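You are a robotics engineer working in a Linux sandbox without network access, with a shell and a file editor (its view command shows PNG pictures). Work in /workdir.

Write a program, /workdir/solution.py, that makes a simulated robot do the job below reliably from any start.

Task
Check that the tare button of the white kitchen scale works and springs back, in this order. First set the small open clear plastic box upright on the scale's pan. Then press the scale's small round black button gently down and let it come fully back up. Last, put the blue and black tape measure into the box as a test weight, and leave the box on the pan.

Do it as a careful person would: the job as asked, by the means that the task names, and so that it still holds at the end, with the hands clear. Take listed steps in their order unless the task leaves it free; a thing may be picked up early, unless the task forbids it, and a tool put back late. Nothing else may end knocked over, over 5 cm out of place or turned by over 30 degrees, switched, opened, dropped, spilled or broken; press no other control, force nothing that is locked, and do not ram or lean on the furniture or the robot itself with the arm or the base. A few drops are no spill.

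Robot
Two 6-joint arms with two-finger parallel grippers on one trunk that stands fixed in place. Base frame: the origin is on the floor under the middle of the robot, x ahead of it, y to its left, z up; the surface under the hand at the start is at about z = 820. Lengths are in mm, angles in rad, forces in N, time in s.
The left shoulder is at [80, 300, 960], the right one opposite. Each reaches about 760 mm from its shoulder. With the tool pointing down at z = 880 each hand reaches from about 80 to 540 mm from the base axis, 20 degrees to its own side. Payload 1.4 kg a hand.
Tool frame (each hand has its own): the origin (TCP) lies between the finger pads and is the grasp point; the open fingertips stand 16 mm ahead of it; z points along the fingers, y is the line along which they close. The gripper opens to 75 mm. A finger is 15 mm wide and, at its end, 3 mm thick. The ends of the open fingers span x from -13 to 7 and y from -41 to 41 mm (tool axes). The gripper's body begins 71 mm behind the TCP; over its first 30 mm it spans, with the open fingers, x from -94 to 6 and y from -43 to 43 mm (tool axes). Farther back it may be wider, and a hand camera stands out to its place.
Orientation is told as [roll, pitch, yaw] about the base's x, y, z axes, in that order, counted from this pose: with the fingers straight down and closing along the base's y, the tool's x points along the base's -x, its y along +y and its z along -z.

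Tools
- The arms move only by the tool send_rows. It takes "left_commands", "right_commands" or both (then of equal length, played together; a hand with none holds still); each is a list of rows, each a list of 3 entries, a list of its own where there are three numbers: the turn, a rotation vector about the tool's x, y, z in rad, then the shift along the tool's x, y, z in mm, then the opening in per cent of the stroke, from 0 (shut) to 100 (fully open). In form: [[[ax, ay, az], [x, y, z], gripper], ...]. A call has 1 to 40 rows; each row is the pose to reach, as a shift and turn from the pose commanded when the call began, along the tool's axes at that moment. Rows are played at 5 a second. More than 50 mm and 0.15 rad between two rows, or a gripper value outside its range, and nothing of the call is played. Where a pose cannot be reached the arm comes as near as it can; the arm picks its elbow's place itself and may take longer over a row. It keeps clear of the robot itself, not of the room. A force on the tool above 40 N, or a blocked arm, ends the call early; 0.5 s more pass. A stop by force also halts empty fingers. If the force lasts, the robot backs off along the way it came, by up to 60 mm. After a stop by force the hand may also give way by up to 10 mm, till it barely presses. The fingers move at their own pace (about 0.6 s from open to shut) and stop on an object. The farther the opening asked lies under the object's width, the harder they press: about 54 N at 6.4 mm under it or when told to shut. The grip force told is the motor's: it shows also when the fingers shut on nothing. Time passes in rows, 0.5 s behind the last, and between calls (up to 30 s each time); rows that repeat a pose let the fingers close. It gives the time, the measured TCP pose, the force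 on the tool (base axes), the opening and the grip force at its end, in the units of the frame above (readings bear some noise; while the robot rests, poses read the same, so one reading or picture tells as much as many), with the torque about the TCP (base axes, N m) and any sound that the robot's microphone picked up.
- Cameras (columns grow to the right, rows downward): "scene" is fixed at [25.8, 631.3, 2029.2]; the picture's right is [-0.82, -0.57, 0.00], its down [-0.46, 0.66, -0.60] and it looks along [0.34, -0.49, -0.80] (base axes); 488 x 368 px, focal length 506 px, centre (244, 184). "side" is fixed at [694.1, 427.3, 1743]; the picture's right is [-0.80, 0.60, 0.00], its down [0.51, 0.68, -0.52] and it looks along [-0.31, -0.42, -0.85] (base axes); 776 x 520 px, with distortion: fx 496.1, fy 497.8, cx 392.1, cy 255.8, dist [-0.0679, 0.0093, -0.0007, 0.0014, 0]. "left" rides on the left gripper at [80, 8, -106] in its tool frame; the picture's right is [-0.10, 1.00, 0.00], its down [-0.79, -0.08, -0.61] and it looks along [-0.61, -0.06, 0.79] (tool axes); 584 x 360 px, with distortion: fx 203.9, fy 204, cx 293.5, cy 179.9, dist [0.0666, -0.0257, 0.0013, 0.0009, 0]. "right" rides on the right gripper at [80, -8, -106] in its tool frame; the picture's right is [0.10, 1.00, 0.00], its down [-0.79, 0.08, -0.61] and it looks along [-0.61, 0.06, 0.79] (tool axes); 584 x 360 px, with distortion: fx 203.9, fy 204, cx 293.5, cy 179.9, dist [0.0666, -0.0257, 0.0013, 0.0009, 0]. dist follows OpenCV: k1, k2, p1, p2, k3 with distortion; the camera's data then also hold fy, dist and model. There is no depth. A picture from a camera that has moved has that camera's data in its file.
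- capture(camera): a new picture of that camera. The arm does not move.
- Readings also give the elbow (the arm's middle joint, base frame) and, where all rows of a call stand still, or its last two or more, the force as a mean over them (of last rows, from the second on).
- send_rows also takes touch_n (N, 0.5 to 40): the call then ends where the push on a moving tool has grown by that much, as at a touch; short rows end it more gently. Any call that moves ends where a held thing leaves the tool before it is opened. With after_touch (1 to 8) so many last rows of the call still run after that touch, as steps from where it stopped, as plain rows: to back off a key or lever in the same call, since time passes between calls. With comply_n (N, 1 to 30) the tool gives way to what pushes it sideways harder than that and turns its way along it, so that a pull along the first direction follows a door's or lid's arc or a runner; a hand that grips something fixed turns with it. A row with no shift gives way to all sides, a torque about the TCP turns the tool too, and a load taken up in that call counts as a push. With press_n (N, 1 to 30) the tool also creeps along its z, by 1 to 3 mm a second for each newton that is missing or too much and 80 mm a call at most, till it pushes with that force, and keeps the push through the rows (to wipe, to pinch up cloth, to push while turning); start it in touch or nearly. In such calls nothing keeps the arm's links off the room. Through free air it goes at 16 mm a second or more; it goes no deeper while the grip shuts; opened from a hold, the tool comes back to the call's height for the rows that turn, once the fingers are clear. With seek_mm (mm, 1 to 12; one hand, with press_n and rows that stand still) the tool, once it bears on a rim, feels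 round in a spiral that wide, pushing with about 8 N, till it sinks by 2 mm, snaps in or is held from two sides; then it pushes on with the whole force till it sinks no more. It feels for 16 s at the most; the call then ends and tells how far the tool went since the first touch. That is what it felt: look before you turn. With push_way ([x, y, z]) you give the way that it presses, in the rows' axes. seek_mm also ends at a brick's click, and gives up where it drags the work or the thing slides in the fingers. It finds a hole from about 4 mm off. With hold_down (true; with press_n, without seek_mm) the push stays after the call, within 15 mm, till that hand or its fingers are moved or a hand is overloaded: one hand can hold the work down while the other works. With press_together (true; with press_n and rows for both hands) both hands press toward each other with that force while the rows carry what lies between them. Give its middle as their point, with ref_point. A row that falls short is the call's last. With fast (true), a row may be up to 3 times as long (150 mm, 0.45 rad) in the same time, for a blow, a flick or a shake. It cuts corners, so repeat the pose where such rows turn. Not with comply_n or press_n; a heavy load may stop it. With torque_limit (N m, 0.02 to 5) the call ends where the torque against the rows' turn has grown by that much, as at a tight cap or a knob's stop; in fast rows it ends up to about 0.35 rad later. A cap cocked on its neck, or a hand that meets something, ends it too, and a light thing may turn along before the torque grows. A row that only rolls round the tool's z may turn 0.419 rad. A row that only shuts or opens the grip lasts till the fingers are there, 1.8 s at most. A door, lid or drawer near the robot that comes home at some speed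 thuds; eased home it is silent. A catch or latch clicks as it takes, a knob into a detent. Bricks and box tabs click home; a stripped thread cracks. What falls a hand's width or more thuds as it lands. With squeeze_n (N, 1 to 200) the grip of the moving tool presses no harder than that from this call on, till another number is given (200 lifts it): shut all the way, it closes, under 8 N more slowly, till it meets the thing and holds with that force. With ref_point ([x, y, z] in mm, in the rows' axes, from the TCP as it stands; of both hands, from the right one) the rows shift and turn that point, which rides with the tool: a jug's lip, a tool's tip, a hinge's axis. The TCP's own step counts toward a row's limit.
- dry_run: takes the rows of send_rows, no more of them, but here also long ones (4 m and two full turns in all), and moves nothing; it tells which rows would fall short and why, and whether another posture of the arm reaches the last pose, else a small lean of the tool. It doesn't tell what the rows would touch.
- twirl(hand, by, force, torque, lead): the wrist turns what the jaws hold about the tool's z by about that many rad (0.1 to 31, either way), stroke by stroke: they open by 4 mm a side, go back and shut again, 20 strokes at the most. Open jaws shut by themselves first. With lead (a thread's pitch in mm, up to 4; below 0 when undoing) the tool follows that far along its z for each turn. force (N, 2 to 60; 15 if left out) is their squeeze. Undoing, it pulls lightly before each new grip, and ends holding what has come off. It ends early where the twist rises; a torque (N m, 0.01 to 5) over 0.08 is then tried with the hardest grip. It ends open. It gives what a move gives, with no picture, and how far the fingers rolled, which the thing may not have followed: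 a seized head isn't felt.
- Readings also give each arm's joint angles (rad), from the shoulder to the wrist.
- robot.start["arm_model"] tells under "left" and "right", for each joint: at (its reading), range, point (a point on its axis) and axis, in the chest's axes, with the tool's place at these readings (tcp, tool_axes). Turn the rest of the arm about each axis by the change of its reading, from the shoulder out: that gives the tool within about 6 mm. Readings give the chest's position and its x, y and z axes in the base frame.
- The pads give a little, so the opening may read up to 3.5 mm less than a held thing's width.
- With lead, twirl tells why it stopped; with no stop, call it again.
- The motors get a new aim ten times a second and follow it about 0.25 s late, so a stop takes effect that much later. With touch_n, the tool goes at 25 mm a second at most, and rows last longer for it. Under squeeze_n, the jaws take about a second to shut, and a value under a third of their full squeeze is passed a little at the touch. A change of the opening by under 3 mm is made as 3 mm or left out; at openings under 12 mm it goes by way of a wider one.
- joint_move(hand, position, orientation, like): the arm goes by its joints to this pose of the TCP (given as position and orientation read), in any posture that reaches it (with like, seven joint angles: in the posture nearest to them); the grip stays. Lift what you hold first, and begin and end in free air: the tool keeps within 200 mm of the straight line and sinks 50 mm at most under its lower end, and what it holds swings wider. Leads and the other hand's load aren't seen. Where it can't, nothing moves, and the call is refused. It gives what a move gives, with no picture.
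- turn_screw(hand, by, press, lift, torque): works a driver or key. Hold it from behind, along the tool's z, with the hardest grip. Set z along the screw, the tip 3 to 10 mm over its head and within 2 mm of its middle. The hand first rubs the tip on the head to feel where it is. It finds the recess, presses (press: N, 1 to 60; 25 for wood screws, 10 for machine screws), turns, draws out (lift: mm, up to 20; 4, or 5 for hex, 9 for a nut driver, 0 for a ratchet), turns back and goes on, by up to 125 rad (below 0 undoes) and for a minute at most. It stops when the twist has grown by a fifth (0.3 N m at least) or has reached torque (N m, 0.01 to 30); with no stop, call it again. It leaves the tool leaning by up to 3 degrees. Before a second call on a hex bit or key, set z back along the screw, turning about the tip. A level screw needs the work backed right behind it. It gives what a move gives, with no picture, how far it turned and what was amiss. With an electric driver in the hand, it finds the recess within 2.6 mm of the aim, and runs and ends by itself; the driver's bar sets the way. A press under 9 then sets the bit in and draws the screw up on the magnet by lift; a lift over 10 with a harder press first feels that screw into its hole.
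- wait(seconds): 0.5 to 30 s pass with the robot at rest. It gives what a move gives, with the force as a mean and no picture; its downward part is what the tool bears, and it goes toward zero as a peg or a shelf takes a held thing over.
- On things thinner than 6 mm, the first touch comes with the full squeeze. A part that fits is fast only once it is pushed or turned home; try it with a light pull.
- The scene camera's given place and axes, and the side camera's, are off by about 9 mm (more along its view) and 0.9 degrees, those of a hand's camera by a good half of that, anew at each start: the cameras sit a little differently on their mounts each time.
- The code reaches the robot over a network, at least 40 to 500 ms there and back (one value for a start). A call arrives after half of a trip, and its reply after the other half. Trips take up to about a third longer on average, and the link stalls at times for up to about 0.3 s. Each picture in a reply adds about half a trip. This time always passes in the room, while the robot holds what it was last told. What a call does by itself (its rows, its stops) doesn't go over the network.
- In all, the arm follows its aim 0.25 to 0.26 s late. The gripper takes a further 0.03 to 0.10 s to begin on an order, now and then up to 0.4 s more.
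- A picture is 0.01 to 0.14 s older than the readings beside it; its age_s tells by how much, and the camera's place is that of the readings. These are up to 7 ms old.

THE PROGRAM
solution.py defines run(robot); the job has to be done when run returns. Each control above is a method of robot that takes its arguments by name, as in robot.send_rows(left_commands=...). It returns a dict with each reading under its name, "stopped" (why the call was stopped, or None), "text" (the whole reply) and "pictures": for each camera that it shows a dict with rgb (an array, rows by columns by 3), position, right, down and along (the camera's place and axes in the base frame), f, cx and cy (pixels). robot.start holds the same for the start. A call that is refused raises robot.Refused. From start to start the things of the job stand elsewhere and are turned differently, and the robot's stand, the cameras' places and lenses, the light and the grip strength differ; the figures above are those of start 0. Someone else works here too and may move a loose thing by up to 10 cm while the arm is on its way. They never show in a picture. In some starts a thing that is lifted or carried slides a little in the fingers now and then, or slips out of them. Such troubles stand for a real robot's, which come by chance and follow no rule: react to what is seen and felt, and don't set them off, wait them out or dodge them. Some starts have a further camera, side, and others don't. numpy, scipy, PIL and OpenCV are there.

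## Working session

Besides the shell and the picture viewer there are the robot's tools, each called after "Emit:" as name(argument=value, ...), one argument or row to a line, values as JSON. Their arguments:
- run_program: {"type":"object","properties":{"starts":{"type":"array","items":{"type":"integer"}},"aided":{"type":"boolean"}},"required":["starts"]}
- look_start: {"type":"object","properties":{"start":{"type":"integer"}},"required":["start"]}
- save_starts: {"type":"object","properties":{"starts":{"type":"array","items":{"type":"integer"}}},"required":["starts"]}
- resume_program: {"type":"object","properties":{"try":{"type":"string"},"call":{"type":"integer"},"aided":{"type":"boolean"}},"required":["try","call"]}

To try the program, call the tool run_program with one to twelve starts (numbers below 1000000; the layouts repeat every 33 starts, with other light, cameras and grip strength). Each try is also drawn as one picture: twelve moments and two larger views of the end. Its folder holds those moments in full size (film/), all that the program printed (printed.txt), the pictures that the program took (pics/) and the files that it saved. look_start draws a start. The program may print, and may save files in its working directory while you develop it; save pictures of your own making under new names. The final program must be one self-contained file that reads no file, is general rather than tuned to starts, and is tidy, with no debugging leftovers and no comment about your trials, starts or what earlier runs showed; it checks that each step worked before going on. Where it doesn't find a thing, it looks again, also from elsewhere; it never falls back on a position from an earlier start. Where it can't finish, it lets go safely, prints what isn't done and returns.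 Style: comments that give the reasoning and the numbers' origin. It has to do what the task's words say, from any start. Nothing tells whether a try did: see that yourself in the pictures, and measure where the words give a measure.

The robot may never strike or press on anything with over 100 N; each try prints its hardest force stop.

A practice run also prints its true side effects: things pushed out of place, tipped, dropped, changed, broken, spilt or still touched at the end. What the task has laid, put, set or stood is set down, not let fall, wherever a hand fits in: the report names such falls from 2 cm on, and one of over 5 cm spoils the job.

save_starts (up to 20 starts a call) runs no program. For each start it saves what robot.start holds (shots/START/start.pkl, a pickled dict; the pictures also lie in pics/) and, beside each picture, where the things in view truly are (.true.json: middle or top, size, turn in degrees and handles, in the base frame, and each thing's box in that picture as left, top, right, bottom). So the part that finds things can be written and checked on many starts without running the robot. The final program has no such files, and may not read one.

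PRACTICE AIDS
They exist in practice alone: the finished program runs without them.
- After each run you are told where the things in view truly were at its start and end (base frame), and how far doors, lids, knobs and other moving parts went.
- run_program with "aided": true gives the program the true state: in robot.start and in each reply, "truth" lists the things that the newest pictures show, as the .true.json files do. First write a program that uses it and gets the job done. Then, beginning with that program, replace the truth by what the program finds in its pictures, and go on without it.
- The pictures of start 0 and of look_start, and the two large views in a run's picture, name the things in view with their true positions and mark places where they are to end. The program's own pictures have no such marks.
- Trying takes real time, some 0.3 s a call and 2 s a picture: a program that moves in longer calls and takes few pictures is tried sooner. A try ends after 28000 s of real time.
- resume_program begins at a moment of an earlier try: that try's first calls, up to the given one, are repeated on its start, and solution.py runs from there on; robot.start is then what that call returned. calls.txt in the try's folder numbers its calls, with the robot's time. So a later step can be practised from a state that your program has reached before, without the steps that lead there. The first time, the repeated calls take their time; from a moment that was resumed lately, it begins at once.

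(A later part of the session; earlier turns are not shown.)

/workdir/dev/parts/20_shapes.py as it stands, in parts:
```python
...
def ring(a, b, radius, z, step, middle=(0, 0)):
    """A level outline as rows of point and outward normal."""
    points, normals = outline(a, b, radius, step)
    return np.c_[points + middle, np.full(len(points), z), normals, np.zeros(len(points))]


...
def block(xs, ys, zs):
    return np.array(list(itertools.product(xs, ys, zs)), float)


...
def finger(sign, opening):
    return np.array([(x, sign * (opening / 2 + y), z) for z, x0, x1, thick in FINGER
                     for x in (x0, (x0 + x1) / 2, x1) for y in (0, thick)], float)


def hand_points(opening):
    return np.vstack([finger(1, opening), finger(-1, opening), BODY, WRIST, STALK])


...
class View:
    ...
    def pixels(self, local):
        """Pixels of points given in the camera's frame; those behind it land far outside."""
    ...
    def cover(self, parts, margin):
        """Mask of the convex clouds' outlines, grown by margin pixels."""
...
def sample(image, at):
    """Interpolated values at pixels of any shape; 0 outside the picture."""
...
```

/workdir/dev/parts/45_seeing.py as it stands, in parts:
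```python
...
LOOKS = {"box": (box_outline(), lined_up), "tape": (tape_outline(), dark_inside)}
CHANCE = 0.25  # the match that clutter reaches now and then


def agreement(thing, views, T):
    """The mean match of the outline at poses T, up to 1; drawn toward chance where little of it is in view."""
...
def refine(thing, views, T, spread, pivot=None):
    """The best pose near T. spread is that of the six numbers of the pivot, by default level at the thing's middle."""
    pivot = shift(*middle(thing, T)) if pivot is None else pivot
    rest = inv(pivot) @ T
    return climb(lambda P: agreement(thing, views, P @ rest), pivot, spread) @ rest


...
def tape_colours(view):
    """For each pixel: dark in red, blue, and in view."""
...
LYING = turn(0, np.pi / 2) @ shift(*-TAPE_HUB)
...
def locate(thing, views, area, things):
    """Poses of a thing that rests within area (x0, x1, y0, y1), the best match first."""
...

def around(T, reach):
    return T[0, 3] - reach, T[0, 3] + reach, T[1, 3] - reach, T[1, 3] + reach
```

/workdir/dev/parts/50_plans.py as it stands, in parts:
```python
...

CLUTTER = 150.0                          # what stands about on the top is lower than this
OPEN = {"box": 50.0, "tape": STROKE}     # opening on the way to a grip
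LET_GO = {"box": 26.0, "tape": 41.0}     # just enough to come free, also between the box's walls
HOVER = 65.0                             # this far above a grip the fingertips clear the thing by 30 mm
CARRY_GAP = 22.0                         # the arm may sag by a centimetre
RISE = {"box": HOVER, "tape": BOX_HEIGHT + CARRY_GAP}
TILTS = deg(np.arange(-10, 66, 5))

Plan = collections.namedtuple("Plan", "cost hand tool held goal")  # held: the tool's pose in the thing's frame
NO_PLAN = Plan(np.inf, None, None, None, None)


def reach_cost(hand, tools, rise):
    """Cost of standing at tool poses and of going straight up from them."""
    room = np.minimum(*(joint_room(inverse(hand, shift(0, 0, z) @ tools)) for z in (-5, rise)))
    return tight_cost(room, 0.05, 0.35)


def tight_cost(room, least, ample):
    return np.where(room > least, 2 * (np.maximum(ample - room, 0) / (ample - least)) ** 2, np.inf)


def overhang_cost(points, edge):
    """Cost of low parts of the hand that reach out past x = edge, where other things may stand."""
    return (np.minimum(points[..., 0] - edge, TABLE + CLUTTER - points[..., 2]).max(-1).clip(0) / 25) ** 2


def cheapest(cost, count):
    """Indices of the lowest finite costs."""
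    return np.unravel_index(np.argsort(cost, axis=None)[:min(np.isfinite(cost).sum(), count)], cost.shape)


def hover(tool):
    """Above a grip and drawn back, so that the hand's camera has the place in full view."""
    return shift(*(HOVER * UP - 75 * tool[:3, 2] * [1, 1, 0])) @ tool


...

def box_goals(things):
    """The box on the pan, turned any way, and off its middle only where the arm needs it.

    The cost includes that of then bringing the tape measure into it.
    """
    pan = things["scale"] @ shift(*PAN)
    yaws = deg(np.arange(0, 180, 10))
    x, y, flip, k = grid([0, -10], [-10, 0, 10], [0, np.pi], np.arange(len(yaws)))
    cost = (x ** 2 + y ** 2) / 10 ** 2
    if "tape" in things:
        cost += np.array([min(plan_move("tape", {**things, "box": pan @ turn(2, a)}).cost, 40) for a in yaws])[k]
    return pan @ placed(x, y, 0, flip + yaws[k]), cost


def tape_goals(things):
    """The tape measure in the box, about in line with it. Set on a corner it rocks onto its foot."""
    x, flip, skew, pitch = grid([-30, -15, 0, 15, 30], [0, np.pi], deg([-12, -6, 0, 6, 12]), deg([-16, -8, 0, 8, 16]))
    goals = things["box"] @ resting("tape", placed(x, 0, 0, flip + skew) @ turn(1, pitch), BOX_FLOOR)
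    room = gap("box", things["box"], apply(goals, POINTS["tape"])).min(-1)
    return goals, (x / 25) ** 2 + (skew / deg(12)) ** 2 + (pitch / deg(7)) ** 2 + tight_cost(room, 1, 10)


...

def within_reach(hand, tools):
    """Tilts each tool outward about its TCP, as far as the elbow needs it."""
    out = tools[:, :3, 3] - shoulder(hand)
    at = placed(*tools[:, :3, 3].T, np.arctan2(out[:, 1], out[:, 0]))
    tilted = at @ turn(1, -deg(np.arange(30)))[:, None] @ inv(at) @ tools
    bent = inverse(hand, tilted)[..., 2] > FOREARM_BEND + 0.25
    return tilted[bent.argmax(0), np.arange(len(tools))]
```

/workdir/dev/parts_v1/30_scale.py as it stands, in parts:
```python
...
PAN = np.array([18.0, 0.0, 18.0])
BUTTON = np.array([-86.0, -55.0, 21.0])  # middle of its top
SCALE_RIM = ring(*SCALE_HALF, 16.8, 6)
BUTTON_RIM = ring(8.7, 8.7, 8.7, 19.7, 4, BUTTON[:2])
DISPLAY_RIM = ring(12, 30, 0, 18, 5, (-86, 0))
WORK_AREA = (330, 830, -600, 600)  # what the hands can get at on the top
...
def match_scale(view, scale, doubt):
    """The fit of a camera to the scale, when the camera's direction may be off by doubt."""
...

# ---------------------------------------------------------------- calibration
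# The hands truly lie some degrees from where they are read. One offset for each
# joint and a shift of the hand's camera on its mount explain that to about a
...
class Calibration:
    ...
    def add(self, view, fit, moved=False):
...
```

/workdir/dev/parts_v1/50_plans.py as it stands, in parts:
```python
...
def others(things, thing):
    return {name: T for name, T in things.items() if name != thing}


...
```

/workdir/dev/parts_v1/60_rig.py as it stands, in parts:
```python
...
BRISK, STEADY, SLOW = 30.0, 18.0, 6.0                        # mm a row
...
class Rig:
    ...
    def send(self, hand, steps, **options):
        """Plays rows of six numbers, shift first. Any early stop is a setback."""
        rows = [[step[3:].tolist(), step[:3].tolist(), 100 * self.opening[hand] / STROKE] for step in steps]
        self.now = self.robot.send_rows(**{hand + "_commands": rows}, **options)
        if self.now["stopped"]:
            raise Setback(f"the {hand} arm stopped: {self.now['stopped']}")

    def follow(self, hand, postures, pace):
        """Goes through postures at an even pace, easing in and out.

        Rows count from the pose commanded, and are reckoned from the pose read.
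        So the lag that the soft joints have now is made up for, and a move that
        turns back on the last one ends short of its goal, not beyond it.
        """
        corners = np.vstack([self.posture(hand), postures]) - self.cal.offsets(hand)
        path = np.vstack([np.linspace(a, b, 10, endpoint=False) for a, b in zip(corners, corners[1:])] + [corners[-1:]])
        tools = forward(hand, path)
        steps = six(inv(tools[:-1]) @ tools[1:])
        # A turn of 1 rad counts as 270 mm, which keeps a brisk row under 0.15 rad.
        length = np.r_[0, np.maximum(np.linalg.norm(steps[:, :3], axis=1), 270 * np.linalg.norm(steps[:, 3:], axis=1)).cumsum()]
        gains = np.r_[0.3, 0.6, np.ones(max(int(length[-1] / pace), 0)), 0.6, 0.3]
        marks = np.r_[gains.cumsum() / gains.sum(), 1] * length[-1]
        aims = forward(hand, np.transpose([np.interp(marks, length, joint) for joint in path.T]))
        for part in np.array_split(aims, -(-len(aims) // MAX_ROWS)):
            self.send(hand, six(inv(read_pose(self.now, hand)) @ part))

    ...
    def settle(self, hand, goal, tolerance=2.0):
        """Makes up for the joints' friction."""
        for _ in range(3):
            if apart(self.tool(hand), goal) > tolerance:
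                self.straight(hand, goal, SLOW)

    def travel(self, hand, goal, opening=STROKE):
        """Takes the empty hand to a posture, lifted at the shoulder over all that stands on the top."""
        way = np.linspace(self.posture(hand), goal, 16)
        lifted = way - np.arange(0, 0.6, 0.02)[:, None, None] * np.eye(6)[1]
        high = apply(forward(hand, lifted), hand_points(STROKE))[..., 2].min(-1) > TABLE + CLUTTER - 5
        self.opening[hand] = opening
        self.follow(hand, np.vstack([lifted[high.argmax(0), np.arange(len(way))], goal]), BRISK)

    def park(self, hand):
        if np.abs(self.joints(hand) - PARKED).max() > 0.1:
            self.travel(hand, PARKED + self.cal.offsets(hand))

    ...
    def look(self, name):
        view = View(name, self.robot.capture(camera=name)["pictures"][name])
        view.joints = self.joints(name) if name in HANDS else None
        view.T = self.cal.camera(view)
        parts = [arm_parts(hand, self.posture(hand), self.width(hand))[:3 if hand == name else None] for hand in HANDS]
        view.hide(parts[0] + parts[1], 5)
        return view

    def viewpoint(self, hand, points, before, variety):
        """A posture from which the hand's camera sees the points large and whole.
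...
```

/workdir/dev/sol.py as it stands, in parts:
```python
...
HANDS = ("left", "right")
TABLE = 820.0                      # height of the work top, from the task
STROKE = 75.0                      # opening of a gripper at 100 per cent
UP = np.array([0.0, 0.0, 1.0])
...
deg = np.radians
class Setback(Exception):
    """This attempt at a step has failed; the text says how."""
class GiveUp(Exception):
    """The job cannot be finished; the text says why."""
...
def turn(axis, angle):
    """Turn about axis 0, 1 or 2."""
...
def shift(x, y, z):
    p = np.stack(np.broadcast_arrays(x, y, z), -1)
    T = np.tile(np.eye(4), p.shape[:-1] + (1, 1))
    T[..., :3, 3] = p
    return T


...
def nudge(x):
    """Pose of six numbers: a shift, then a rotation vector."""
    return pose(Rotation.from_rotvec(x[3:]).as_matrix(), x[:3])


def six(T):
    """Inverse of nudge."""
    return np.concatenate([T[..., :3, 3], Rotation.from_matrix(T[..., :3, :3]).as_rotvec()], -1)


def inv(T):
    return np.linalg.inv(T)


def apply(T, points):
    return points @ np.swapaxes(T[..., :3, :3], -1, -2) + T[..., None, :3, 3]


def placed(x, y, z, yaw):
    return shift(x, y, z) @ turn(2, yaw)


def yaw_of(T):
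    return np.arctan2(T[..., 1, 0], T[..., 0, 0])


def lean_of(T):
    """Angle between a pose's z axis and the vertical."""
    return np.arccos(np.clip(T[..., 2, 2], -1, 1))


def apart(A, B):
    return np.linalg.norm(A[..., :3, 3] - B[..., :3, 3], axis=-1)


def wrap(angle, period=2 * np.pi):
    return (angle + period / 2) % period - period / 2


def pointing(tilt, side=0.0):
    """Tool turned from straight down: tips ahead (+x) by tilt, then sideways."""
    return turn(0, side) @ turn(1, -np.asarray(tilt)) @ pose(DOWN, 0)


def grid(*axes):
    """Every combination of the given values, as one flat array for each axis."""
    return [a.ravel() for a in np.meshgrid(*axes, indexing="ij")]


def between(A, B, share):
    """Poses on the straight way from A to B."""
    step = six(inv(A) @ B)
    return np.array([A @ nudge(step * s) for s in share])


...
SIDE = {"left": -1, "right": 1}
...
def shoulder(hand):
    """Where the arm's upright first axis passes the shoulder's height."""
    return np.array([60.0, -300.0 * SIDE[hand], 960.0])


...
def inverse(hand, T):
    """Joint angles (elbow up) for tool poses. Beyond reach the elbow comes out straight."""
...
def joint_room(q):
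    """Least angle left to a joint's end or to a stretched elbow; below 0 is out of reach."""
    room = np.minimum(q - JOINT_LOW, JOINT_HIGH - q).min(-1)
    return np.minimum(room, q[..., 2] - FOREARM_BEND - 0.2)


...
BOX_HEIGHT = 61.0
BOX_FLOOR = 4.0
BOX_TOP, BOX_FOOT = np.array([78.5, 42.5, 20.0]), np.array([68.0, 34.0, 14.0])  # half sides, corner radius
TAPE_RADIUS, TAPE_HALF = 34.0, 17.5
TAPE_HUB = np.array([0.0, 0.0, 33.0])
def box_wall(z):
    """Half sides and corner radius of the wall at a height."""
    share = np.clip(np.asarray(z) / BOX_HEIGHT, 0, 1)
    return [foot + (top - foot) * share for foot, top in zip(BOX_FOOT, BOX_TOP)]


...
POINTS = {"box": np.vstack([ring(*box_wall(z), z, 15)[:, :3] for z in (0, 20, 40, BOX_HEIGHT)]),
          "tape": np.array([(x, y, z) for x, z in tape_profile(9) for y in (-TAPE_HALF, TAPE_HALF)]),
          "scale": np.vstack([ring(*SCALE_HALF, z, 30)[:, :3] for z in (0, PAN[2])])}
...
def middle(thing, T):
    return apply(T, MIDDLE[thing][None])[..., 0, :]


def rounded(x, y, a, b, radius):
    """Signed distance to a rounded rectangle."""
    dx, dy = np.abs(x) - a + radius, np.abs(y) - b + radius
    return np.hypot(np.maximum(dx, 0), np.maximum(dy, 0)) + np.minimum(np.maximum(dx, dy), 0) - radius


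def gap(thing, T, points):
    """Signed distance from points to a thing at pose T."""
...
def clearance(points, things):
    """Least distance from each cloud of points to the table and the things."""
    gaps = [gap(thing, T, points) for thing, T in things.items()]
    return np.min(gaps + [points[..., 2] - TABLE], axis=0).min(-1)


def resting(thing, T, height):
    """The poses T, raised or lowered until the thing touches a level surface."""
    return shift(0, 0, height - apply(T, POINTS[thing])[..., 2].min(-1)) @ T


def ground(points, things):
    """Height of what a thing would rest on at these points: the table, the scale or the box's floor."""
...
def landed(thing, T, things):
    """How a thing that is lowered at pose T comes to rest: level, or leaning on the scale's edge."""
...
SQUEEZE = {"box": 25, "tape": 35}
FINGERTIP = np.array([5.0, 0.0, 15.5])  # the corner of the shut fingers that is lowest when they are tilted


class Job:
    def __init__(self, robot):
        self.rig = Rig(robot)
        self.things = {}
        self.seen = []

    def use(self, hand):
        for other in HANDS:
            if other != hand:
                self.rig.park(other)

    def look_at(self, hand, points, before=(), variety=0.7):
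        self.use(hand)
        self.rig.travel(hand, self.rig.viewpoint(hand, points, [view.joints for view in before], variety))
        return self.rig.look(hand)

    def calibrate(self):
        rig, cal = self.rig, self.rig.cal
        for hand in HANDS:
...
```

View /workdir/dev/m0.png

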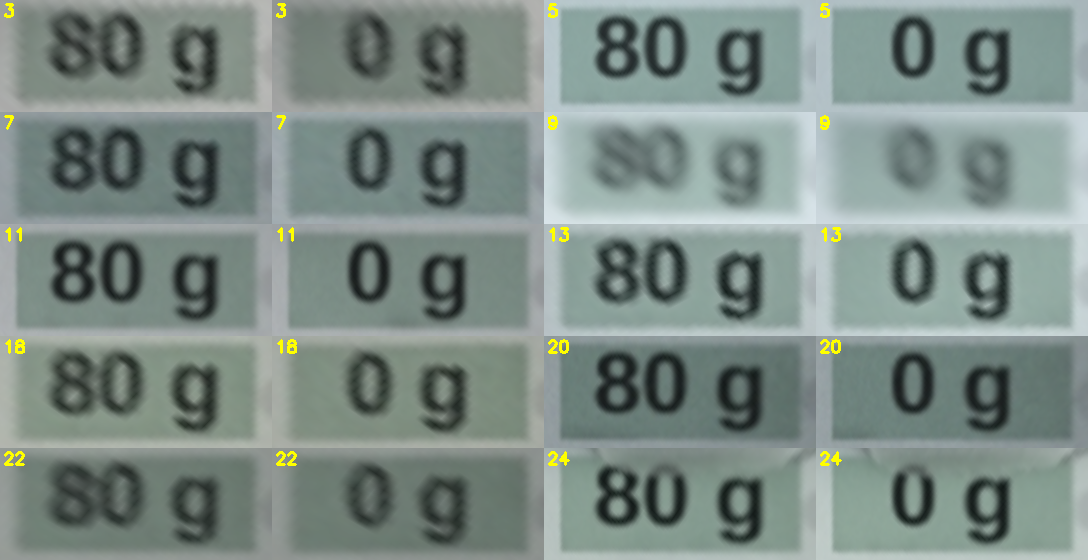

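```bash
cd /workdir/dev; python - <<'E'
p='parts/30_scale.py'; s=open(p).read()
s=s.replace('''# ---------------------------------------------------------------- calibration
''','''def standing_scale(view, fit):
    """The scale's pose on the top by one fit, which tells its direction better than its distance."""
    seen, eye = view.T @ inv(fit[0]), view.T[:3, 3]
    ray = seen[:3, 3] - eye
    return placed(*(eye + ray * (TABLE - eye[2]) / ray[2]), yaw_of(seen))


def shows_zero(view, camera):
    """Whether the display has one digit only: "0 g" is 30 mm wide, and each further digit adds 11."""
    across = np.arange(-27, 27, 0.5)
    strip = block(DISPLAY[0] + np.arange(-3, 4), across, DISPLAY[2:]).reshape(7, -1, 3)
    grey = sample(view.grey, view.pixels(apply(inv(camera), strip))).min(0)
    ink = across[grey < (grey.min() + np.percentile(grey, 80)) / 2]
    return len(ink) > 0 and 22 < np.ptp(ink) < 36


# ---------------------------------------------------------------- calibration
''')
s=s.replace('''SCALE_RIM =''','''DISPLAY = np.array([-86.0, 0.0, 18.0])
SCALE_RIM =''').replace("DISPLAY_RIM = ring(12, 30, 0, 18, 5, (-86, 0))","DISPLAY_RIM = ring(12, 30, 0, DISPLAY[2], 5, DISPLAY[:2])")
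open(p,'w').write(s)

p='parts/45_seeing.py'; s=open(p).read()
s=s.replace('''def around(T, reach):''','''def recognised(thing, views, T):
    """Whether two close pictures show the thing at pose T."""
    if thing == "tape":  # other dark things are all black or all blue
        inside = [tape_colours(view)[view.cover([apply(T, POINTS[thing])], 0) > 0] for view in views]
        _, blue, shown = np.vstack(inside).sum(0)
        if not 0.01 * shown < blue < 0.7 * shown:
            return False
    return agreement(thing, views, T) > SURE[thing]


def shifted(thing, views, T):
    """Whether the thing matches clearly better somewhere within 110 mm than at pose T."""
    spread = [4, 4, 2.5, 0.012, 0.012, 0.05]  # what the calibration leaves
    x, y = grid(*[np.arange(-104.0, 105, 4)] * 2)
    x, y = (a[np.abs(np.hypot(x, y) - 65) < 45] for a in (x, y))
    poses = shift(x, y, 0) @ T
    rank = agreement(thing, views, poses)
    here = refine(thing, views, T, spread)
    for _ in range(3):
        k = rank.argmax()
        there = refine(thing, views, poses[k], spread)
        if apart(there, here) > 15 and agreement(thing, views, there) > agreement(thing, views, here) + 0.05:
            return True
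        rank[np.hypot(x - x[k], y - y[k]) < 15] = -np.inf
    return agreement(thing, views, here) < CHANCE + 0.05


def around(T, reach):''')
s=s.replace('''CHANCE = 0.25  # the match that clutter reaches now and then
''','''CHANCE = 0.25                       # the match that clutter reaches now and then
SURE = {"box": 0.48, "tape": 0.6}   # between that and the things' own match
''')
open(p,'w').write(s)

p='parts/50_plans.py'; s=open(p).read()
a=s.index('CLUTTER = 150'); b=s.index('def reach_cost')
s=s[:a]+'''CLUTTER = 150.0   # what stands about on the top is lower than this
PASS = 18.0       # empty fingertips pass this far above a thing
CARRY_GAP = 28.0  # the arm may sag by a centimetre, and a thing slide by a little more
RISE = 75.0       # room to go straight up from a grip: the deepest one, and PASS, and a way in
TILTS = deg(np.arange(-10, 66, 5))

# aimed and held are tool poses in the thing's frame, before and after the fingers shut.
# The openings are those on the way in, as read while it holds, and just enough to come free.
Grips = collections.namedtuple("Grips", "aimed held cost way_in width let_go")
Plan = collections.namedtuple("Plan", "cost hand grips tool held goal")
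NO_PLAN = Plan(np.inf, *[None] * 5)


'''+s[b:]
a=s.index('def hover('); b=s.index('def box_goals')
s=s[:a]+'''def top_of(thing, T):
    return apply(T, POINTS[thing])[..., 2].max(-1)


def above(tool, height):
    """The tool raised until its fingertips are at this height."""
    return shift(0, 0, height - apply(tool, finger(1, 0))[:, 2].min()) @ tool


def hover(tool):
    """A little higher and drawn back, so that the hand's camera has the place in full view."""
    return shift(*(15 * UP - 75 * tool[:3, 2] * [1, 1, 0])) @ tool


def box_grips():
    """Pinches of a wall, square to its slope. Deep ones outlast a slide in the fingers."""
    wall, along, flip, tilt, depth = grid(np.arange(4), np.linspace(-1, 1, 5), [0, np.pi], TILTS, [16, 26])
    axis = 1 - wall % 2
    z = BOX_HEIGHT - depth
    out = np.choose(axis, box_wall(z)[:2])
    slope = np.arctan2((BOX_TOP - BOX_FOOT)[axis], BOX_HEIGHT)
    # A tilted finger lies across the wall from its tip, 16 mm ahead of the TCP, to where it passes the rim.
    run = (depth + 14) * np.tan(tilt)
    straight = (BOX_TOP - BOX_TOP[2])[1 - axis] - 10 - np.abs(run) / 2
    x = along * straight.clip(0) + np.cos(flip) * (run / 2 - 11 * np.tan(tilt))
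    grips = turn(2, wall * np.pi / 2) @ shift(x, out, z) @ turn(0, -slope) @ turn(2, flip) @ pointing(tilt)
    cost = 0.3 * (1 - axis) + 0.3 * along ** 2 + ((tilt - deg(25)) / deg(35)) ** 2 + (26 - depth) / 10
    return Grips(grips, grips, cost, 50, 6, 26)


def standing_grips():
    """Grips of both faces, with the tips near the hub. Fingers that come in askew right the case between them."""
    flip, tilt, side, deeper = grid([0, np.pi], TILTS, deg(np.arange(-30, 31, 10)), [0, 8])
    at = shift(*TAPE_HUB) @ turn(2, flip)
    held = at @ shift(0, 0, 30 - deeper - 16 * np.cos(tilt)) @ pointing(tilt)
    cost = (side / deg(14)) ** 2 + ((tilt - deg(20)) / deg(40)) ** 2 + (8 - deeper) / 16
    return Grips(at @ turn(0, side) @ inv(at) @ held, held, cost, STROKE, 32, 42)


def lying_grips():
    """Grips across the hub of a tape measure that has toppled, with the tips 9 mm over what it lies on."""
    quarter, tilt = grid(np.arange(4), TILTS)
    held = inv(LYING) @ placed(0, 0, 9 - TAPE_HALF + 16 * np.cos(tilt), quarter * np.pi / 2) @ pointing(tilt)
    return Grips(held, held, ((tilt - deg(10)) / deg(30)) ** 2, STROKE, 66, STROKE)


GRIPS = {"box": box_grips(), "standing": standing_grips(), "lying": lying_grips()}


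def stance(thing, T):
    return "box" if thing == "box" else "standing" if lean_of(T) < deg(45) else "lying"


'''+s[b:]
a=s.index('def tape_goals'); b=s.index('def within_reach')
s=s[:a]+'''def standing_goals(things):
    """The tape measure in the box, about in line with it. Set on a corner it rocks onto its foot."""
    x, flip, skew, pitch = grid([-30, -15, 0, 15, 30], [0, np.pi], deg([-12, -6, 0, 6, 12]), deg([-16, -8, 0, 8, 16]))
    goals = things["box"] @ resting("tape", placed(x, 0, 0, flip + skew) @ turn(1, pitch), BOX_FLOOR)
    room = gap("box", things["box"], apply(goals, POINTS["tape"])).min(-1)
    return goals, (x / 25) ** 2 + (skew / deg(12)) ** 2 + (pitch / deg(7)) ** 2 + tight_cost(room, 1, 10)


def lying_goals(things):
    """Lying, it fills the width of the box's floor, so the fingers go in along the box."""
    x, quarter, roll = grid([-15, 0, 15], np.arange(4), deg([-16, -8, 0, 8, 16]))
    goals = things["box"] @ resting("tape", shift(x, 0, 0) @ turn(0, roll) @ turn(2, quarter * np.pi / 2) @ LYING, BOX_FLOOR)
    return goals, (x / 25) ** 2 + (roll / deg(12)) ** 2


GOALS = {"box": box_goals, "standing": standing_goals, "lying": lying_goals}


def plan_move(thing, things):
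    """The cheapest way to take a thing and bring it to its place."""
    at = things[thing]
    grips, goals = GRIPS[stance(thing, at)], GOALS[stance(thing, at)](things)
    tools = at @ grips.aimed
    points = apply(tools, hand_points(grips.way_in))
    cost = (grips.cost + tight_cost(clearance(points, others(things, thing)), 5, 22)
            + tight_cost(gap(thing, at, points).min(-1), 2, 8)
            + overhang_cost(points, apply(at, POINTS[thing])[:, 0].max()))
    return min((plan_placing(thing, things, hand, grips, cost + reach_cost(hand, tools, RISE), goals) for hand in HANDS),
               key=lambda plan: plan.cost)


def plan_placing(thing, things, hand, grips, cost, goals):
    """The cheapest pair of one of the grips, at these costs, and one of the goals."""
    usable, = cheapest(cost, 120)
    goals, goal_cost = (part[np.isfinite(goals[1])] for part in goals)
    puts = goals @ grips.held[usable, None]
    spin = np.arccos(np.clip((goals[:, :3, :3] * things[thing][:3, :3]).sum((1, 2)) / 2 - 0.5, -1, 1))
    rise = RISE if thing == "box" else BOX_HEIGHT + CARRY_GAP
    cost = cost[usable, None] + goal_cost + (spin / deg(120)) ** 2 + reach_cost(hand, puts, rise)
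    i, j = cheapest(cost, 500)
    room = clearance(apply(puts[i, j], hand_points(grips.let_go)), others(things, thing))
    cost = cost[i, j] + tight_cost(room, 0, 20 if thing == "box" else 7)
    for k in cheapest(cost, 20)[0]:
        grip = usable[i[k]]
        plan = Plan(cost[k], hand, grips, things[thing] @ grips.aimed[grip], grips.held[grip], goals[j[k]])
        joints = inverse(hand, carry_way(thing, things, plan) @ plan.held)
        if joint_room(joints).min() > 0 and np.abs(np.diff(joints, axis=0)).max(initial=0) < 1:
            return plan
    return NO_PLAN


def carry_way(thing, things, plan):
    """The thing's poses, 20 mm apart, from above its place to above its goal, no higher than is needed.

    Other things stand behind the scale, so it is first drawn in to the goal's
    distance, and turned only then.
    """
    start = plan.tool @ inv(plan.held)
    a, b = start[:3, 3], plan.goal[:3, 3]
    corner = np.array([min(a[0], b[0]), a[1], a[2]])
    way = [pose(start[:3, :3], p) for p in np.linspace(a, corner, int((a[0] - corner[0]) / 20) + 1)]
    spin = six(inv(start) @ plan.goal) * [0, 0, 0, 1, 1, 1]
    steps = int(max(np.linalg.norm(b - corner) / 20, np.linalg.norm(spin) / 0.1)) + 1
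    way += [pose((start @ nudge(spin * s))[:3, :3], corner + (b - corner) * s) for s in np.linspace(0, 1, steps + 1)[1:]]
    way = within_reach(plan.hand, np.array(way) @ plan.held) @ inv(plan.held)
    points = apply(way, POINTS[thing]) * [1, 1, 0]
    floor = np.full(len(way), TABLE)
    for name, T in others(things, thing).items():
        near = gap(name, T, points + UP * (middle(name, T)[2] - 5)).min(-1) < 30
        floor[near] = np.maximum(floor[near], top_of(name, T))
    # It rises in good time, by 20 mm a step, and stays up.
    index = np.arange(len(way))
    floor = (floor - 20 * (index - index[:, None]).clip(0)).max(1)
    return resting(thing, way, floor + CARRY_GAP)


'''+s[b:]
s=s.rstrip()+'''


FINGERTIP = np.array([5.0, 0.0, 15.5])  # the corner of the shut fingers that is lowest when they are tilted


def plan_press(things):
    """The hand and its pose with the fingertip on the button, well clear of the box."""
    button = apply(things["scale"], BUTTON[None])[0]
    swing, tilt = grid(deg(np.arange(-45, 46, 15)), TILTS)
    options = []
    for hand in HANDS:
        to = button - shoulder(hand)
        tools = placed(*button, np.arctan2(to[1], to[0]) + swing) @ pointing(tilt) @ shift(*-FINGERTIP)
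        cost = (reach_cost(hand, tools, RISE) + ((tilt - deg(20)) / deg(25)) ** 2 + (swing / deg(45)) ** 2
                + tight_cost(clearance(apply(tools, hand_points(0)), others(things, "scale")), 8, 20))
        options.append(NO_PLAN._replace(cost=cost.min(), hand=hand, tool=tools[cost.argmin()]))
    return min(options, key=lambda plan: plan.cost)


'''
open(p,'w').write(s)

p='parts/60_rig.py'; s=open(p).read()
s=s.replace('''        self.now = self.robot.send_rows(**{hand + "_commands": rows}, **options)
''','''        try:
            self.now = self.robot.send_rows(**{hand + "_commands": rows}, **options)
        except self.robot.Refused as reason:
            raise Setback(f"a move of the {hand} arm was refused: {reason}") from reason
''')
s=s.replace('''    def follow(self, hand, postures, pace):''','''    def edge(self, hand, step):
        """Shifts the pose commanded by a small step in the base frame, and rests there to feel the force."""
        row = np.r_[self.tool(hand)[:3, :3].T @ step, 0, 0, 0]
        self.send(hand, [row / 2] + [row] * 4)

    def follow(self, hand, postures, pace):''')
s=s.replace('''    def travel(self, hand, goal''','''    def lift(self, hand, height):
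        """Goes straight up, if the TCP is lower than this. Friction swallows up to 30 mm of the first move."""
        goal = shift(0, 0, height - self.tool(hand)[2, 3]) @ self.tool(hand)
        for _ in range(4):
            if self.tool(hand)[2, 3] < height - 6:
                self.straight(hand, goal, 1.5 * SLOW)

    def lower(self, hand, goal):
        """Goes down to a goal by short moves until it is there or something bears it. Gives the height left.

        The arm yields by 2 to 6 mm for each newton, so a touch shows less in the
        force than in moves that fall short. What they have wound up is taken
        back, or the hand would dive as soon as it lets go.
        """
        behind, slack = 0.0, 50.0  # at first the joints' friction has to be overcome
        for _ in range(25):
            here = self.tool(hand)
            if here[2, 3] < goal[2, 3] + 2 or behind > slack:
                break
            aim, = between(here, goal, [min(1, 14 / apart(here, goal))])
            self.straight(hand, aim, SLOW)
            asked, made = here[2, 3] - aim[2, 3], here[2, 3] - self.tool(hand)[2, 3]
            behind, slack = (0.0, 14.0) if made > max(0.7 * asked, 5) else (behind + asked - made, slack)
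        if behind > 4:
            self.edge(hand, min(behind, 25) * UP)
        return self.tool(hand)[2, 3] - goal[2, 3]

    def travel(self, hand, goal''')
open(p,'w').write(s)
E
cat > parts/65_load.py <<'E'
class Load:
    """A thing in a hand, watched for sliding."""

    def __init__(self, rig, thing, plan):
        self.rig, self.thing, self.plan, self.hand = rig, thing, plan, plan.hand
        self.held = plan.held
        self.width = rig.width(self.hand)

    def pose(self):
        return self.rig.tool(self.hand) @ inv(self.held)

    def gone(self):
        return self.rig.width(self.hand) < 0.7 * self.plan.grips.width

    def loose(self):
        """Whether only the fingertips still hold it, or it hangs askew."""
        T, tool = self.pose(), self.rig.tool(self.hand)
        planned = self.plan.tool @ inv(self.plan.held)
        top = middle(self.thing, T)[2] + top_of(self.thing, planned) - middle(self.thing, planned)[2]
        turned = np.linalg.norm(six(inv(self.held) @ self.plan.held)[3:])
        return above(tool, top)[2, 3] - tool[2, 3] < 14 or turned > deg(12)

    def watch(self):
        """Follows a slide, where the fingers felt one or the picture clearly shows one."""
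        if self.gone():
            raise Setback(f"the {self.thing} slipped out of the fingers")
        views, T, width = [self.rig.look(self.hand)], self.pose(), self.rig.width(self.hand)
        tcp = shift(*self.rig.tool(self.hand)[:3, 3])
        swing = 0.06 if self.thing == "box" else 0.02  # a pinched wall can pivot, a gripped case hardly
        same = refine(self.thing, views, T, [2, 2, 2, 0.015, 0.015, 0.015], tcp)
        slid = max((refine(self.thing, views, shift(0, 0, -down) @ T, [3, 3, 7, swing, swing, 0.02], tcp) for down in (9, 28)),
                   key=lambda T: agreement(self.thing, views, T))
        margin = 0.0 if abs(width - self.width) > 0.4 else 0.08
        if agreement(self.thing, views, slid) > agreement(self.thing, views, same) + margin:
            self.held = inv(slid) @ self.rig.tool(self.hand)
        self.width = width

    def carry(self, poses):
        """Takes it through a few poses, and makes up for the arm's sag."""
        self.rig.follow(self.hand, inverse(self.hand, poses @ self.held), STEADY)
        self.rig.lift(self.hand, (poses[-1] @ self.held)[2, 3])
        self.watch()

    def set_down(self, goal):
        """Lowers it until it rests. It may have slid less than it seemed, so the first grip sets the depth."""
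        put = goal @ self.held
        slid = max(put[2, 3] - (goal @ self.plan.held)[2, 3], 0)
        return self.rig.lower(self.hand, shift(0, 0, -slid - 3) @ put) < slid + 15

    def let_go(self, height):
        """Opens the fingers and draws them straight up to this height."""
        self.rig.grip(self.hand, self.plan.grips.let_go)
        self.rig.lift(self.hand, above(self.rig.tool(self.hand), height)[2, 3])


E
cat > parts/70_job.py <<'E'
# ---------------------------------------------------------------- the job

SQUEEZE = {"box": 35, "tape": 50}  # N: the thin wall gets less than the solid case
ON_PAN = 22.0                      # this far off the pan's middle, nine tenths of the box's floor are still on it
STEPS = 16                         # three are needed; the rest are for setbacks


class Job:
    def __init__(self, robot):
        self.rig = Rig(robot)
        self.things = {}    # poses as last seen, or as expected
        self.known = set()  # seen from close by, and not touched since
        self.doubted = {}   # where each thing was expected when it last seemed to have been moved
        self.wide = []      # pictures of the whole top
        self.clicks = 0
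        self.tared = False

    # ---- looking

    def use(self, hand):
        """Only one hand at a time is over the top."""
        for other in HANDS:
            if other != hand:
                self.rig.park(other)

    def look_at(self, hand, points, before=(), variety=0.7):
        self.use(hand)
        self.rig.travel(hand, self.rig.viewpoint(hand, points, [view.joints for view in before], variety))
        return self.rig.look(hand)

    def fixed_views(self):
        return [self.rig.look(name) for name in self.rig.fixed]

    def survey(self):
        """New pictures of the whole top: each hand's of its half, from new places, and the fixed cameras'."""
        views = []
        for hand, y in itertools.product(HANDS, (400, 230, 60)):
            patch = block((450, 700), (-SIDE[hand] * y - 90, -SIDE[hand] * y + 90), [TABLE])
            views.append(self.look_at(hand, patch, [view for view in self.wide + views if view.name == hand]))
        self.use(None)
        return views + self.fixed_views()

    def calibrate(self):
        """Finds the scale, and from seven unlike pictures of it with each hand, where the hands truly are."""
        rig, cal = self.rig, self.rig.cal
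        for hand in HANDS:  # the hands start low: up first, then aside
            rig.lift(hand, rig.tool(hand)[2, 3] + 70)
        self.use(None)
        self.wide = self.fixed_views()
        self.search_scale(self.wide)
        for hand in HANDS:
            views, misses = [], 0
            while len(cal.views(hand)) < 7:
                if len(views) == 16:
                    raise GiveUp(f"the {hand} hand's camera does not show the scale")
                views.append(self.look_at(hand, apply(cal.scales[-1], POINTS["scale"]), views, 1.5))
                fit = match_scale(views[-1], cal.scales[-1], deg(4 if cal.views(hand) else 9))
                misses = 0 if fit else misses + 1
                if fit:
                    cal.add(views[-1], fit)
                elif misses % 3 == 0:
                    self.use(None)
                    self.search_scale(self.fixed_views())
            self.wide += views
        self.things["scale"] = cal.scales[-1]

    def search_scale(self, views):
        """Starts the calibration anew from where these pictures, or else new ones, show the scale."""
        for _ in range(3):
            fits = [(view, fit) for view in views if (fit := search_scale(view))]
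            for count, (view, fit) in enumerate(fits):
                self.rig.cal.add(view, fit, moved=count == 0)
            if fits:
                return
            views = self.wide = self.survey()
        raise GiveUp("the scale is not to be seen")

    def follow_scale(self, views):
        """Notes where the scale stands if it has been moved, and tells whether it has."""
        scale = self.things["scale"]
        for view in views:
            fit = match_scale(view, scale, deg(2)) or search_scale(view, around(scale, 130))
            if fit:
                seen = standing_scale(view, fit)
                if apart(seen, scale) < 10 and abs(wrap(yaw_of(seen) - yaw_of(scale))) < deg(4):
                    return False
                self.things["scale"] = seen
                return True
        return False

    def inspect(self, thing, T):
        """Takes pairs of close pictures until one shows the thing where it was aimed at."""
        views = []
        for _ in range(3):
            hand = "left" if T[1, 3] > 0 else "right"
            for _ in range(2):
                views.append(self.look_at(hand, apply(T, POINTS[thing]), [view for view in views if view.name == hand]))
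            if apart(T, self.things["scale"]) < 150:
                self.follow_scale(views[-2:])
            found = locate(thing, views[-2:], around(T, 130), self.things)[0]
            if agreement(thing, views[-2:], found) < CHANCE + 0.1:
                break
            if recognised(thing, views[-2:], found) and np.linalg.norm(middle(thing, found) - middle(thing, T)) < 50:
                self.things[thing] = found
                return True
            T = found
        return False

    def find(self, thing):
        """Looks where the thing is expected, then wherever pictures of the whole top suggest it."""
        expected = self.things.pop(thing, None)
        if expected is not None and self.inspect(thing, expected):
            return
        for attempt in range(3):
            if attempt or expected is not None:
                self.wide = self.survey()
            tried = []
            for guess in locate(thing, self.wide, WORK_AREA, self.things)[:3]:
                if all(apart(guess, T) > 60 for T in tried) and self.inspect(thing, guess):
                    return
                tried.append(guess)
        raise GiveUp(f"the {thing} is not to be seen")

    def check(self, thing, hand):
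        """Makes sure that nobody has moved a thing while the hand was on its way.

        An alarm that close pictures have since proved false is not raised again.
        """
        T, views = self.things[thing], [self.rig.look(hand)]
        if thing == "scale":
            moved = self.follow_scale(self.fixed_views())
        elif thing in self.doubted and apart(self.doubted[thing], T) < 8:
            moved = False
        else:
            moved = shifted(thing, views + self.fixed_views(), T)
        if moved:
            self.doubted[thing] = T
            raise Setback(f"the {thing} seems to have been moved")

    # ---- handling

    def take(self, thing, plan):
        rig, hand = self.rig, plan.hand
        over = above(plan.tool, top_of(thing, self.things[thing]) + PASS)
        self.use(hand)
        rig.travel(hand, inverse(hand, hover(over)), plan.grips.way_in)
        self.check(thing, hand)
        rig.straight(hand, over, STEADY)
        rig.settle(hand, over, 5)
        self.check(thing, hand)
        if rig.lower(hand, plan.tool) > 8:
            raise Setback(f"something is in the fingers' way to the {thing}")
        rig.settle(hand, plan.tool, 3)
        rig.grip(hand, 0, squeeze_n=SQUEEZE[thing])
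        if not 0.7 * plan.grips.width < rig.width(hand) < plan.grips.width + 6:
            rig.grip(hand, plan.grips.way_in)
            raise Setback(f"the fingers did not shut on the {thing}")
        return Load(rig, thing, plan)

    def move(self, thing):
        """Takes a thing to its place, 40 mm at a time: one that has slipped must not be dragged along."""
        plan = plan_move(thing, self.things)
        if plan is NO_PLAN:
            raise GiveUp(f"no hand can bring the {thing} to its place")
        way = carry_way(thing, self.things, plan)
        pieces, passed = np.split(way, np.arange(1, len(way), 2)), []
        load = self.take(thing, plan)
        self.known -= {thing, "box"}
        try:
            for piece in pieces:
                passed.append(piece)
                load.carry(piece)
                # Past half way, going on is the shorter way for a loose tape measure.
                if load.loose() and (thing == "box" or len(passed) < len(pieces) / 2):
                    raise Setback(f"the {thing} has slid to the fingertips")
            self.rig.settle(plan.hand, way[-1] @ load.held, 3)
            self.check("scale" if thing == "box" else "box", plan.hand)
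            if not load.set_down(plan.goal):
                raise Setback(f"something is in the {thing}'s way down")
        except Setback:
            self.put_back(load, passed)
            raise
        finally:
            self.things[thing] = landed(thing, load.pose(), self.things)
            load.let_go(max(top_of(name, T) for name, T in self.things.items()) + PASS)

    def put_back(self, load, passed):
        """Sets a load down without harm: back where it came from, or a loose box right where it is."""
        if load.gone():
            return
        if load.thing == "box" and load.loose():
            points = apply(load.pose(), POINTS["box"])
            drop = (points[:, 2] - ground(points, others(self.things, "box"))).min()
            load.set_down(shift(0, 0, -drop) @ load.pose())
            return
        self.rig.lift(load.hand, (passed[-1][-1] @ load.held)[2, 3])
        for piece in reversed(passed):
            load.carry(piece[::-1])
        load.set_down(self.things[load.thing])

    def press(self):
        """Presses the button with the shut fingers and lets it come up. The scale tares as it does."""
        rig, plan = self.rig, plan_press(self.things)
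        if plan.cost == np.inf:
            raise GiveUp("no hand can get at the button")
        hand, waiting = plan.hand, hover(shift(0, 0, 50) @ plan.tool)
        self.use(hand)
        rig.travel(hand, inverse(hand, waiting), 0)
        self.check("box", hand)
        view = rig.look(hand)
        fit = match_scale(view, self.things["scale"], deg(3))
        if self.follow_scale([view]) or not fit:
            raise Setback("the scale is not where it was")
        # The button is only 18 mm wide: aim at it as this camera sees it from here.
        button = apply(view.T @ inv(fit[0]), BUTTON[None])[0]
        tool = shift(*button - apply(plan.tool, FINGERTIP[None])[0]) @ plan.tool
        rig.straight(hand, shift(0, 0, 25) @ tool, STEADY)
        rig.straight(hand, shift(0, 0, 9) @ tool, SLOW / 2)
        rig.settle(hand, shift(0, 0, 9) @ tool, 1.5)
        self.clicks += self.push(hand, button)
        rig.lift(hand, tool[2, 3] + 30)
        rig.straight(hand, waiting, STEADY)
        view = rig.look(hand)
        fit = match_scale(view, self.things["scale"], deg(3))
        if fit and shows_zero(view, fit[0]):
            print("The tare button sprang back, and the display shows zero.")
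        elif self.clicks >= 2:
            print("The tare button clicks, but the display is not seen to show zero.")
        else:
            raise Setback("the display does not show zero")
        self.tared = True

    def push(self, hand, button):
        """Edges down until the button is at the end of its travel; tells whether it clicked.

        Each step of 2 mm adds under 1 N. The click comes half way down, and the
        rest of the way takes up to 3 N more.
        """
        rig, enough, clicked = self.rig, None, False
        for _ in range(45):
            off = button - apply(rig.tool(hand), FINGERTIP[None])[0]
            rig.edge(hand, np.r_[np.clip(off[:2] - np.clip(off[:2], -1.5, 1.5), -1.5, 1.5), -2.0])
            force = rig.now[hand + "_mean force"][2]
            if not clicked and "click" in rig.now.get("heard", ""):
                enough, clicked = force + 3.0, True
            elif enough is None and off[2] > -3:
                enough = force + 12.0  # far more than such a button needs, yet gentle
            if enough is not None and force > enough or off[2] > 8:
                break
        return clicked

    # ---- the order of things

    def off_pan(self):
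        """How far the box is from the pan's middle; without end if it does not stand level on the scale."""
        box = inv(self.things["scale"]) @ self.things["box"]
        level = lean_of(box) < deg(4) and abs(box[2, 3] - PAN[2]) < 5
        return np.linalg.norm(box[:2, 3] - PAN[:2]) if level else np.inf

    def filled(self):
        x, y, z = apply(inv(self.things["box"]), middle("tape", self.things["tape"])[None])[0]
        return rounded(x, y, *BOX_FOOT) < 0 and z < BOX_HEIGHT

    def step(self):
        """Does what is due next, by what is seen; tells whether the job is done."""
        for thing in ("box", "tape"):
            if thing not in self.known:
                self.find(thing)
                self.known.add(thing)
        if self.filled() and self.tared and self.off_pan() < 2 * ON_PAN:
            return True
        if self.off_pan() > ON_PAN or plan_move("tape", self.things) is NO_PLAN:
            self.tared &= self.filled()  # an empty box that is set down anew is tared anew
            self.move("box")
        elif not self.tared:
            self.press()
        else:
            self.move("tape")
        return False

    def back_off(self):
        """Takes any low hand straight up, clear of the box on the scale."""
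        for hand in HANDS:
            self.rig.lift(hand, above(self.rig.tool(hand), TABLE + PAN[2] + BOX_HEIGHT + PASS)[2, 3])

    def work(self):
        self.calibrate()
        for _ in range(STEPS):
            try:
                if self.step():
                    return
            except Setback as reason:
                print(f"Looking again, because {reason}.")
                self.known.clear()
                self.back_off()
        raise GiveUp("too many attempts have failed")

    def undone(self):
        placed_well = "box" in self.things and self.off_pan() < 2 * ON_PAN
        steps = {"the box is not on the pan": placed_well, "the button has not been pressed": self.tared,
                 "the tape measure is not in the box": {"box", "tape"} <= self.known and self.filled()}
        return "; ".join(text for text, done in steps.items() if not done)


def run(robot):
    job = Job(robot)
    try:
        job.work()
        print("Done: the box is on the pan, tared, with the tape measure in it.")
    except (GiveUp, Setback) as reason:
        print(f"Not finished, because {reason}: {job.undone()}.")
    try:
        job.back_off()
        job.use(None)
    except Setback as reason:
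        print(f"The hands are not parked, because {reason}.")
E
./build.sh none; cat t11.py
```

```text
from common import *; from sol import *
import time,sys,glob,json
np.set_printoptions(precision=1,suppress=True,linewidth=200)
def world(i):
    t=truth(i); p=t['kitchen scale pan']['top']
    return {'scale':placed(p[0]-18,p[1],TABLE,0.),'box':placed(*t['small lidded box']['centre'][:2],TABLE,deg(t['small lidded box']['yaw'])),'tape':placed(*t['tape measure']['centre'][:2],TABLE,deg(t['tape measure']['yaw']))}
def clutter(i):
    C={}
    for p in glob.glob(f'/workdir/shots/{i}/pics/*.true.json'):
        for t in json.load(open(p))['things']:
            if t['name'] in('thread cone','wide funnel','glass storage jar','lid'): C[(t['name'],*t['centre'][:2])]=(t['centre'][:2],t['size'][0]/2,t['foot_top_z'][1])
    return C
def cgap(P,C):
    P=P.reshape(-1,3); return (999,"") if not C else min((float(np.hypot(np.maximum(np.hypot(*(P[:,:2]-c).T)-r,0),np.maximum(P[:,2]-z,0)).min().round()),k[0][:4]) for k,(c,r,z) in C.items())
def tl(T): return round(float(np.degrees(np.arccos(-T[2,2]))))

def show(th,W,C):
    p=plan_move(th,W)
    if p.hand is None: return None,f'{th} NO PLAN'
    way=carry_way(th,W,p); put=p.goal@p.held; ref=W['scale']@shift(*PAN) if th=='box' else W['box']
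    return p,f"{th} {p.cost:.1f} {p.hand[0]} tilt {tl(p.tool)}/{tl(put)} side {np.degrees(np.arcsin(p.tool[2,1])):.0f} at {p.held[:2,3].round()} yaw {np.degrees(wrap(yaw_of(p.goal),np.pi)):.0f} spin {np.degrees(wrap(yaw_of(p.goal)-yaw_of(W[th]))):.0f} off {(inv(ref)@p.goal)[:2,3].round()} gap {cgap(apply(way@inv(p.held),POINTS[th]),C)[0]:.0f} {cgap(apply(np.concatenate([way,[p.tool,put]]),hand_points(OPEN[th])),C)[0]:.0f}"
if __name__=='__main__':
  for i in starts()[:31]:
    W=world(i); C=clutter(i); t0=time.time()
    p,s=show('box',W,C)
    if p: W['box']=p.goal; s+=' | '+show('tape',W,C)[1]
    print(i,s,f'{time.time()-t0:.1f}')
```

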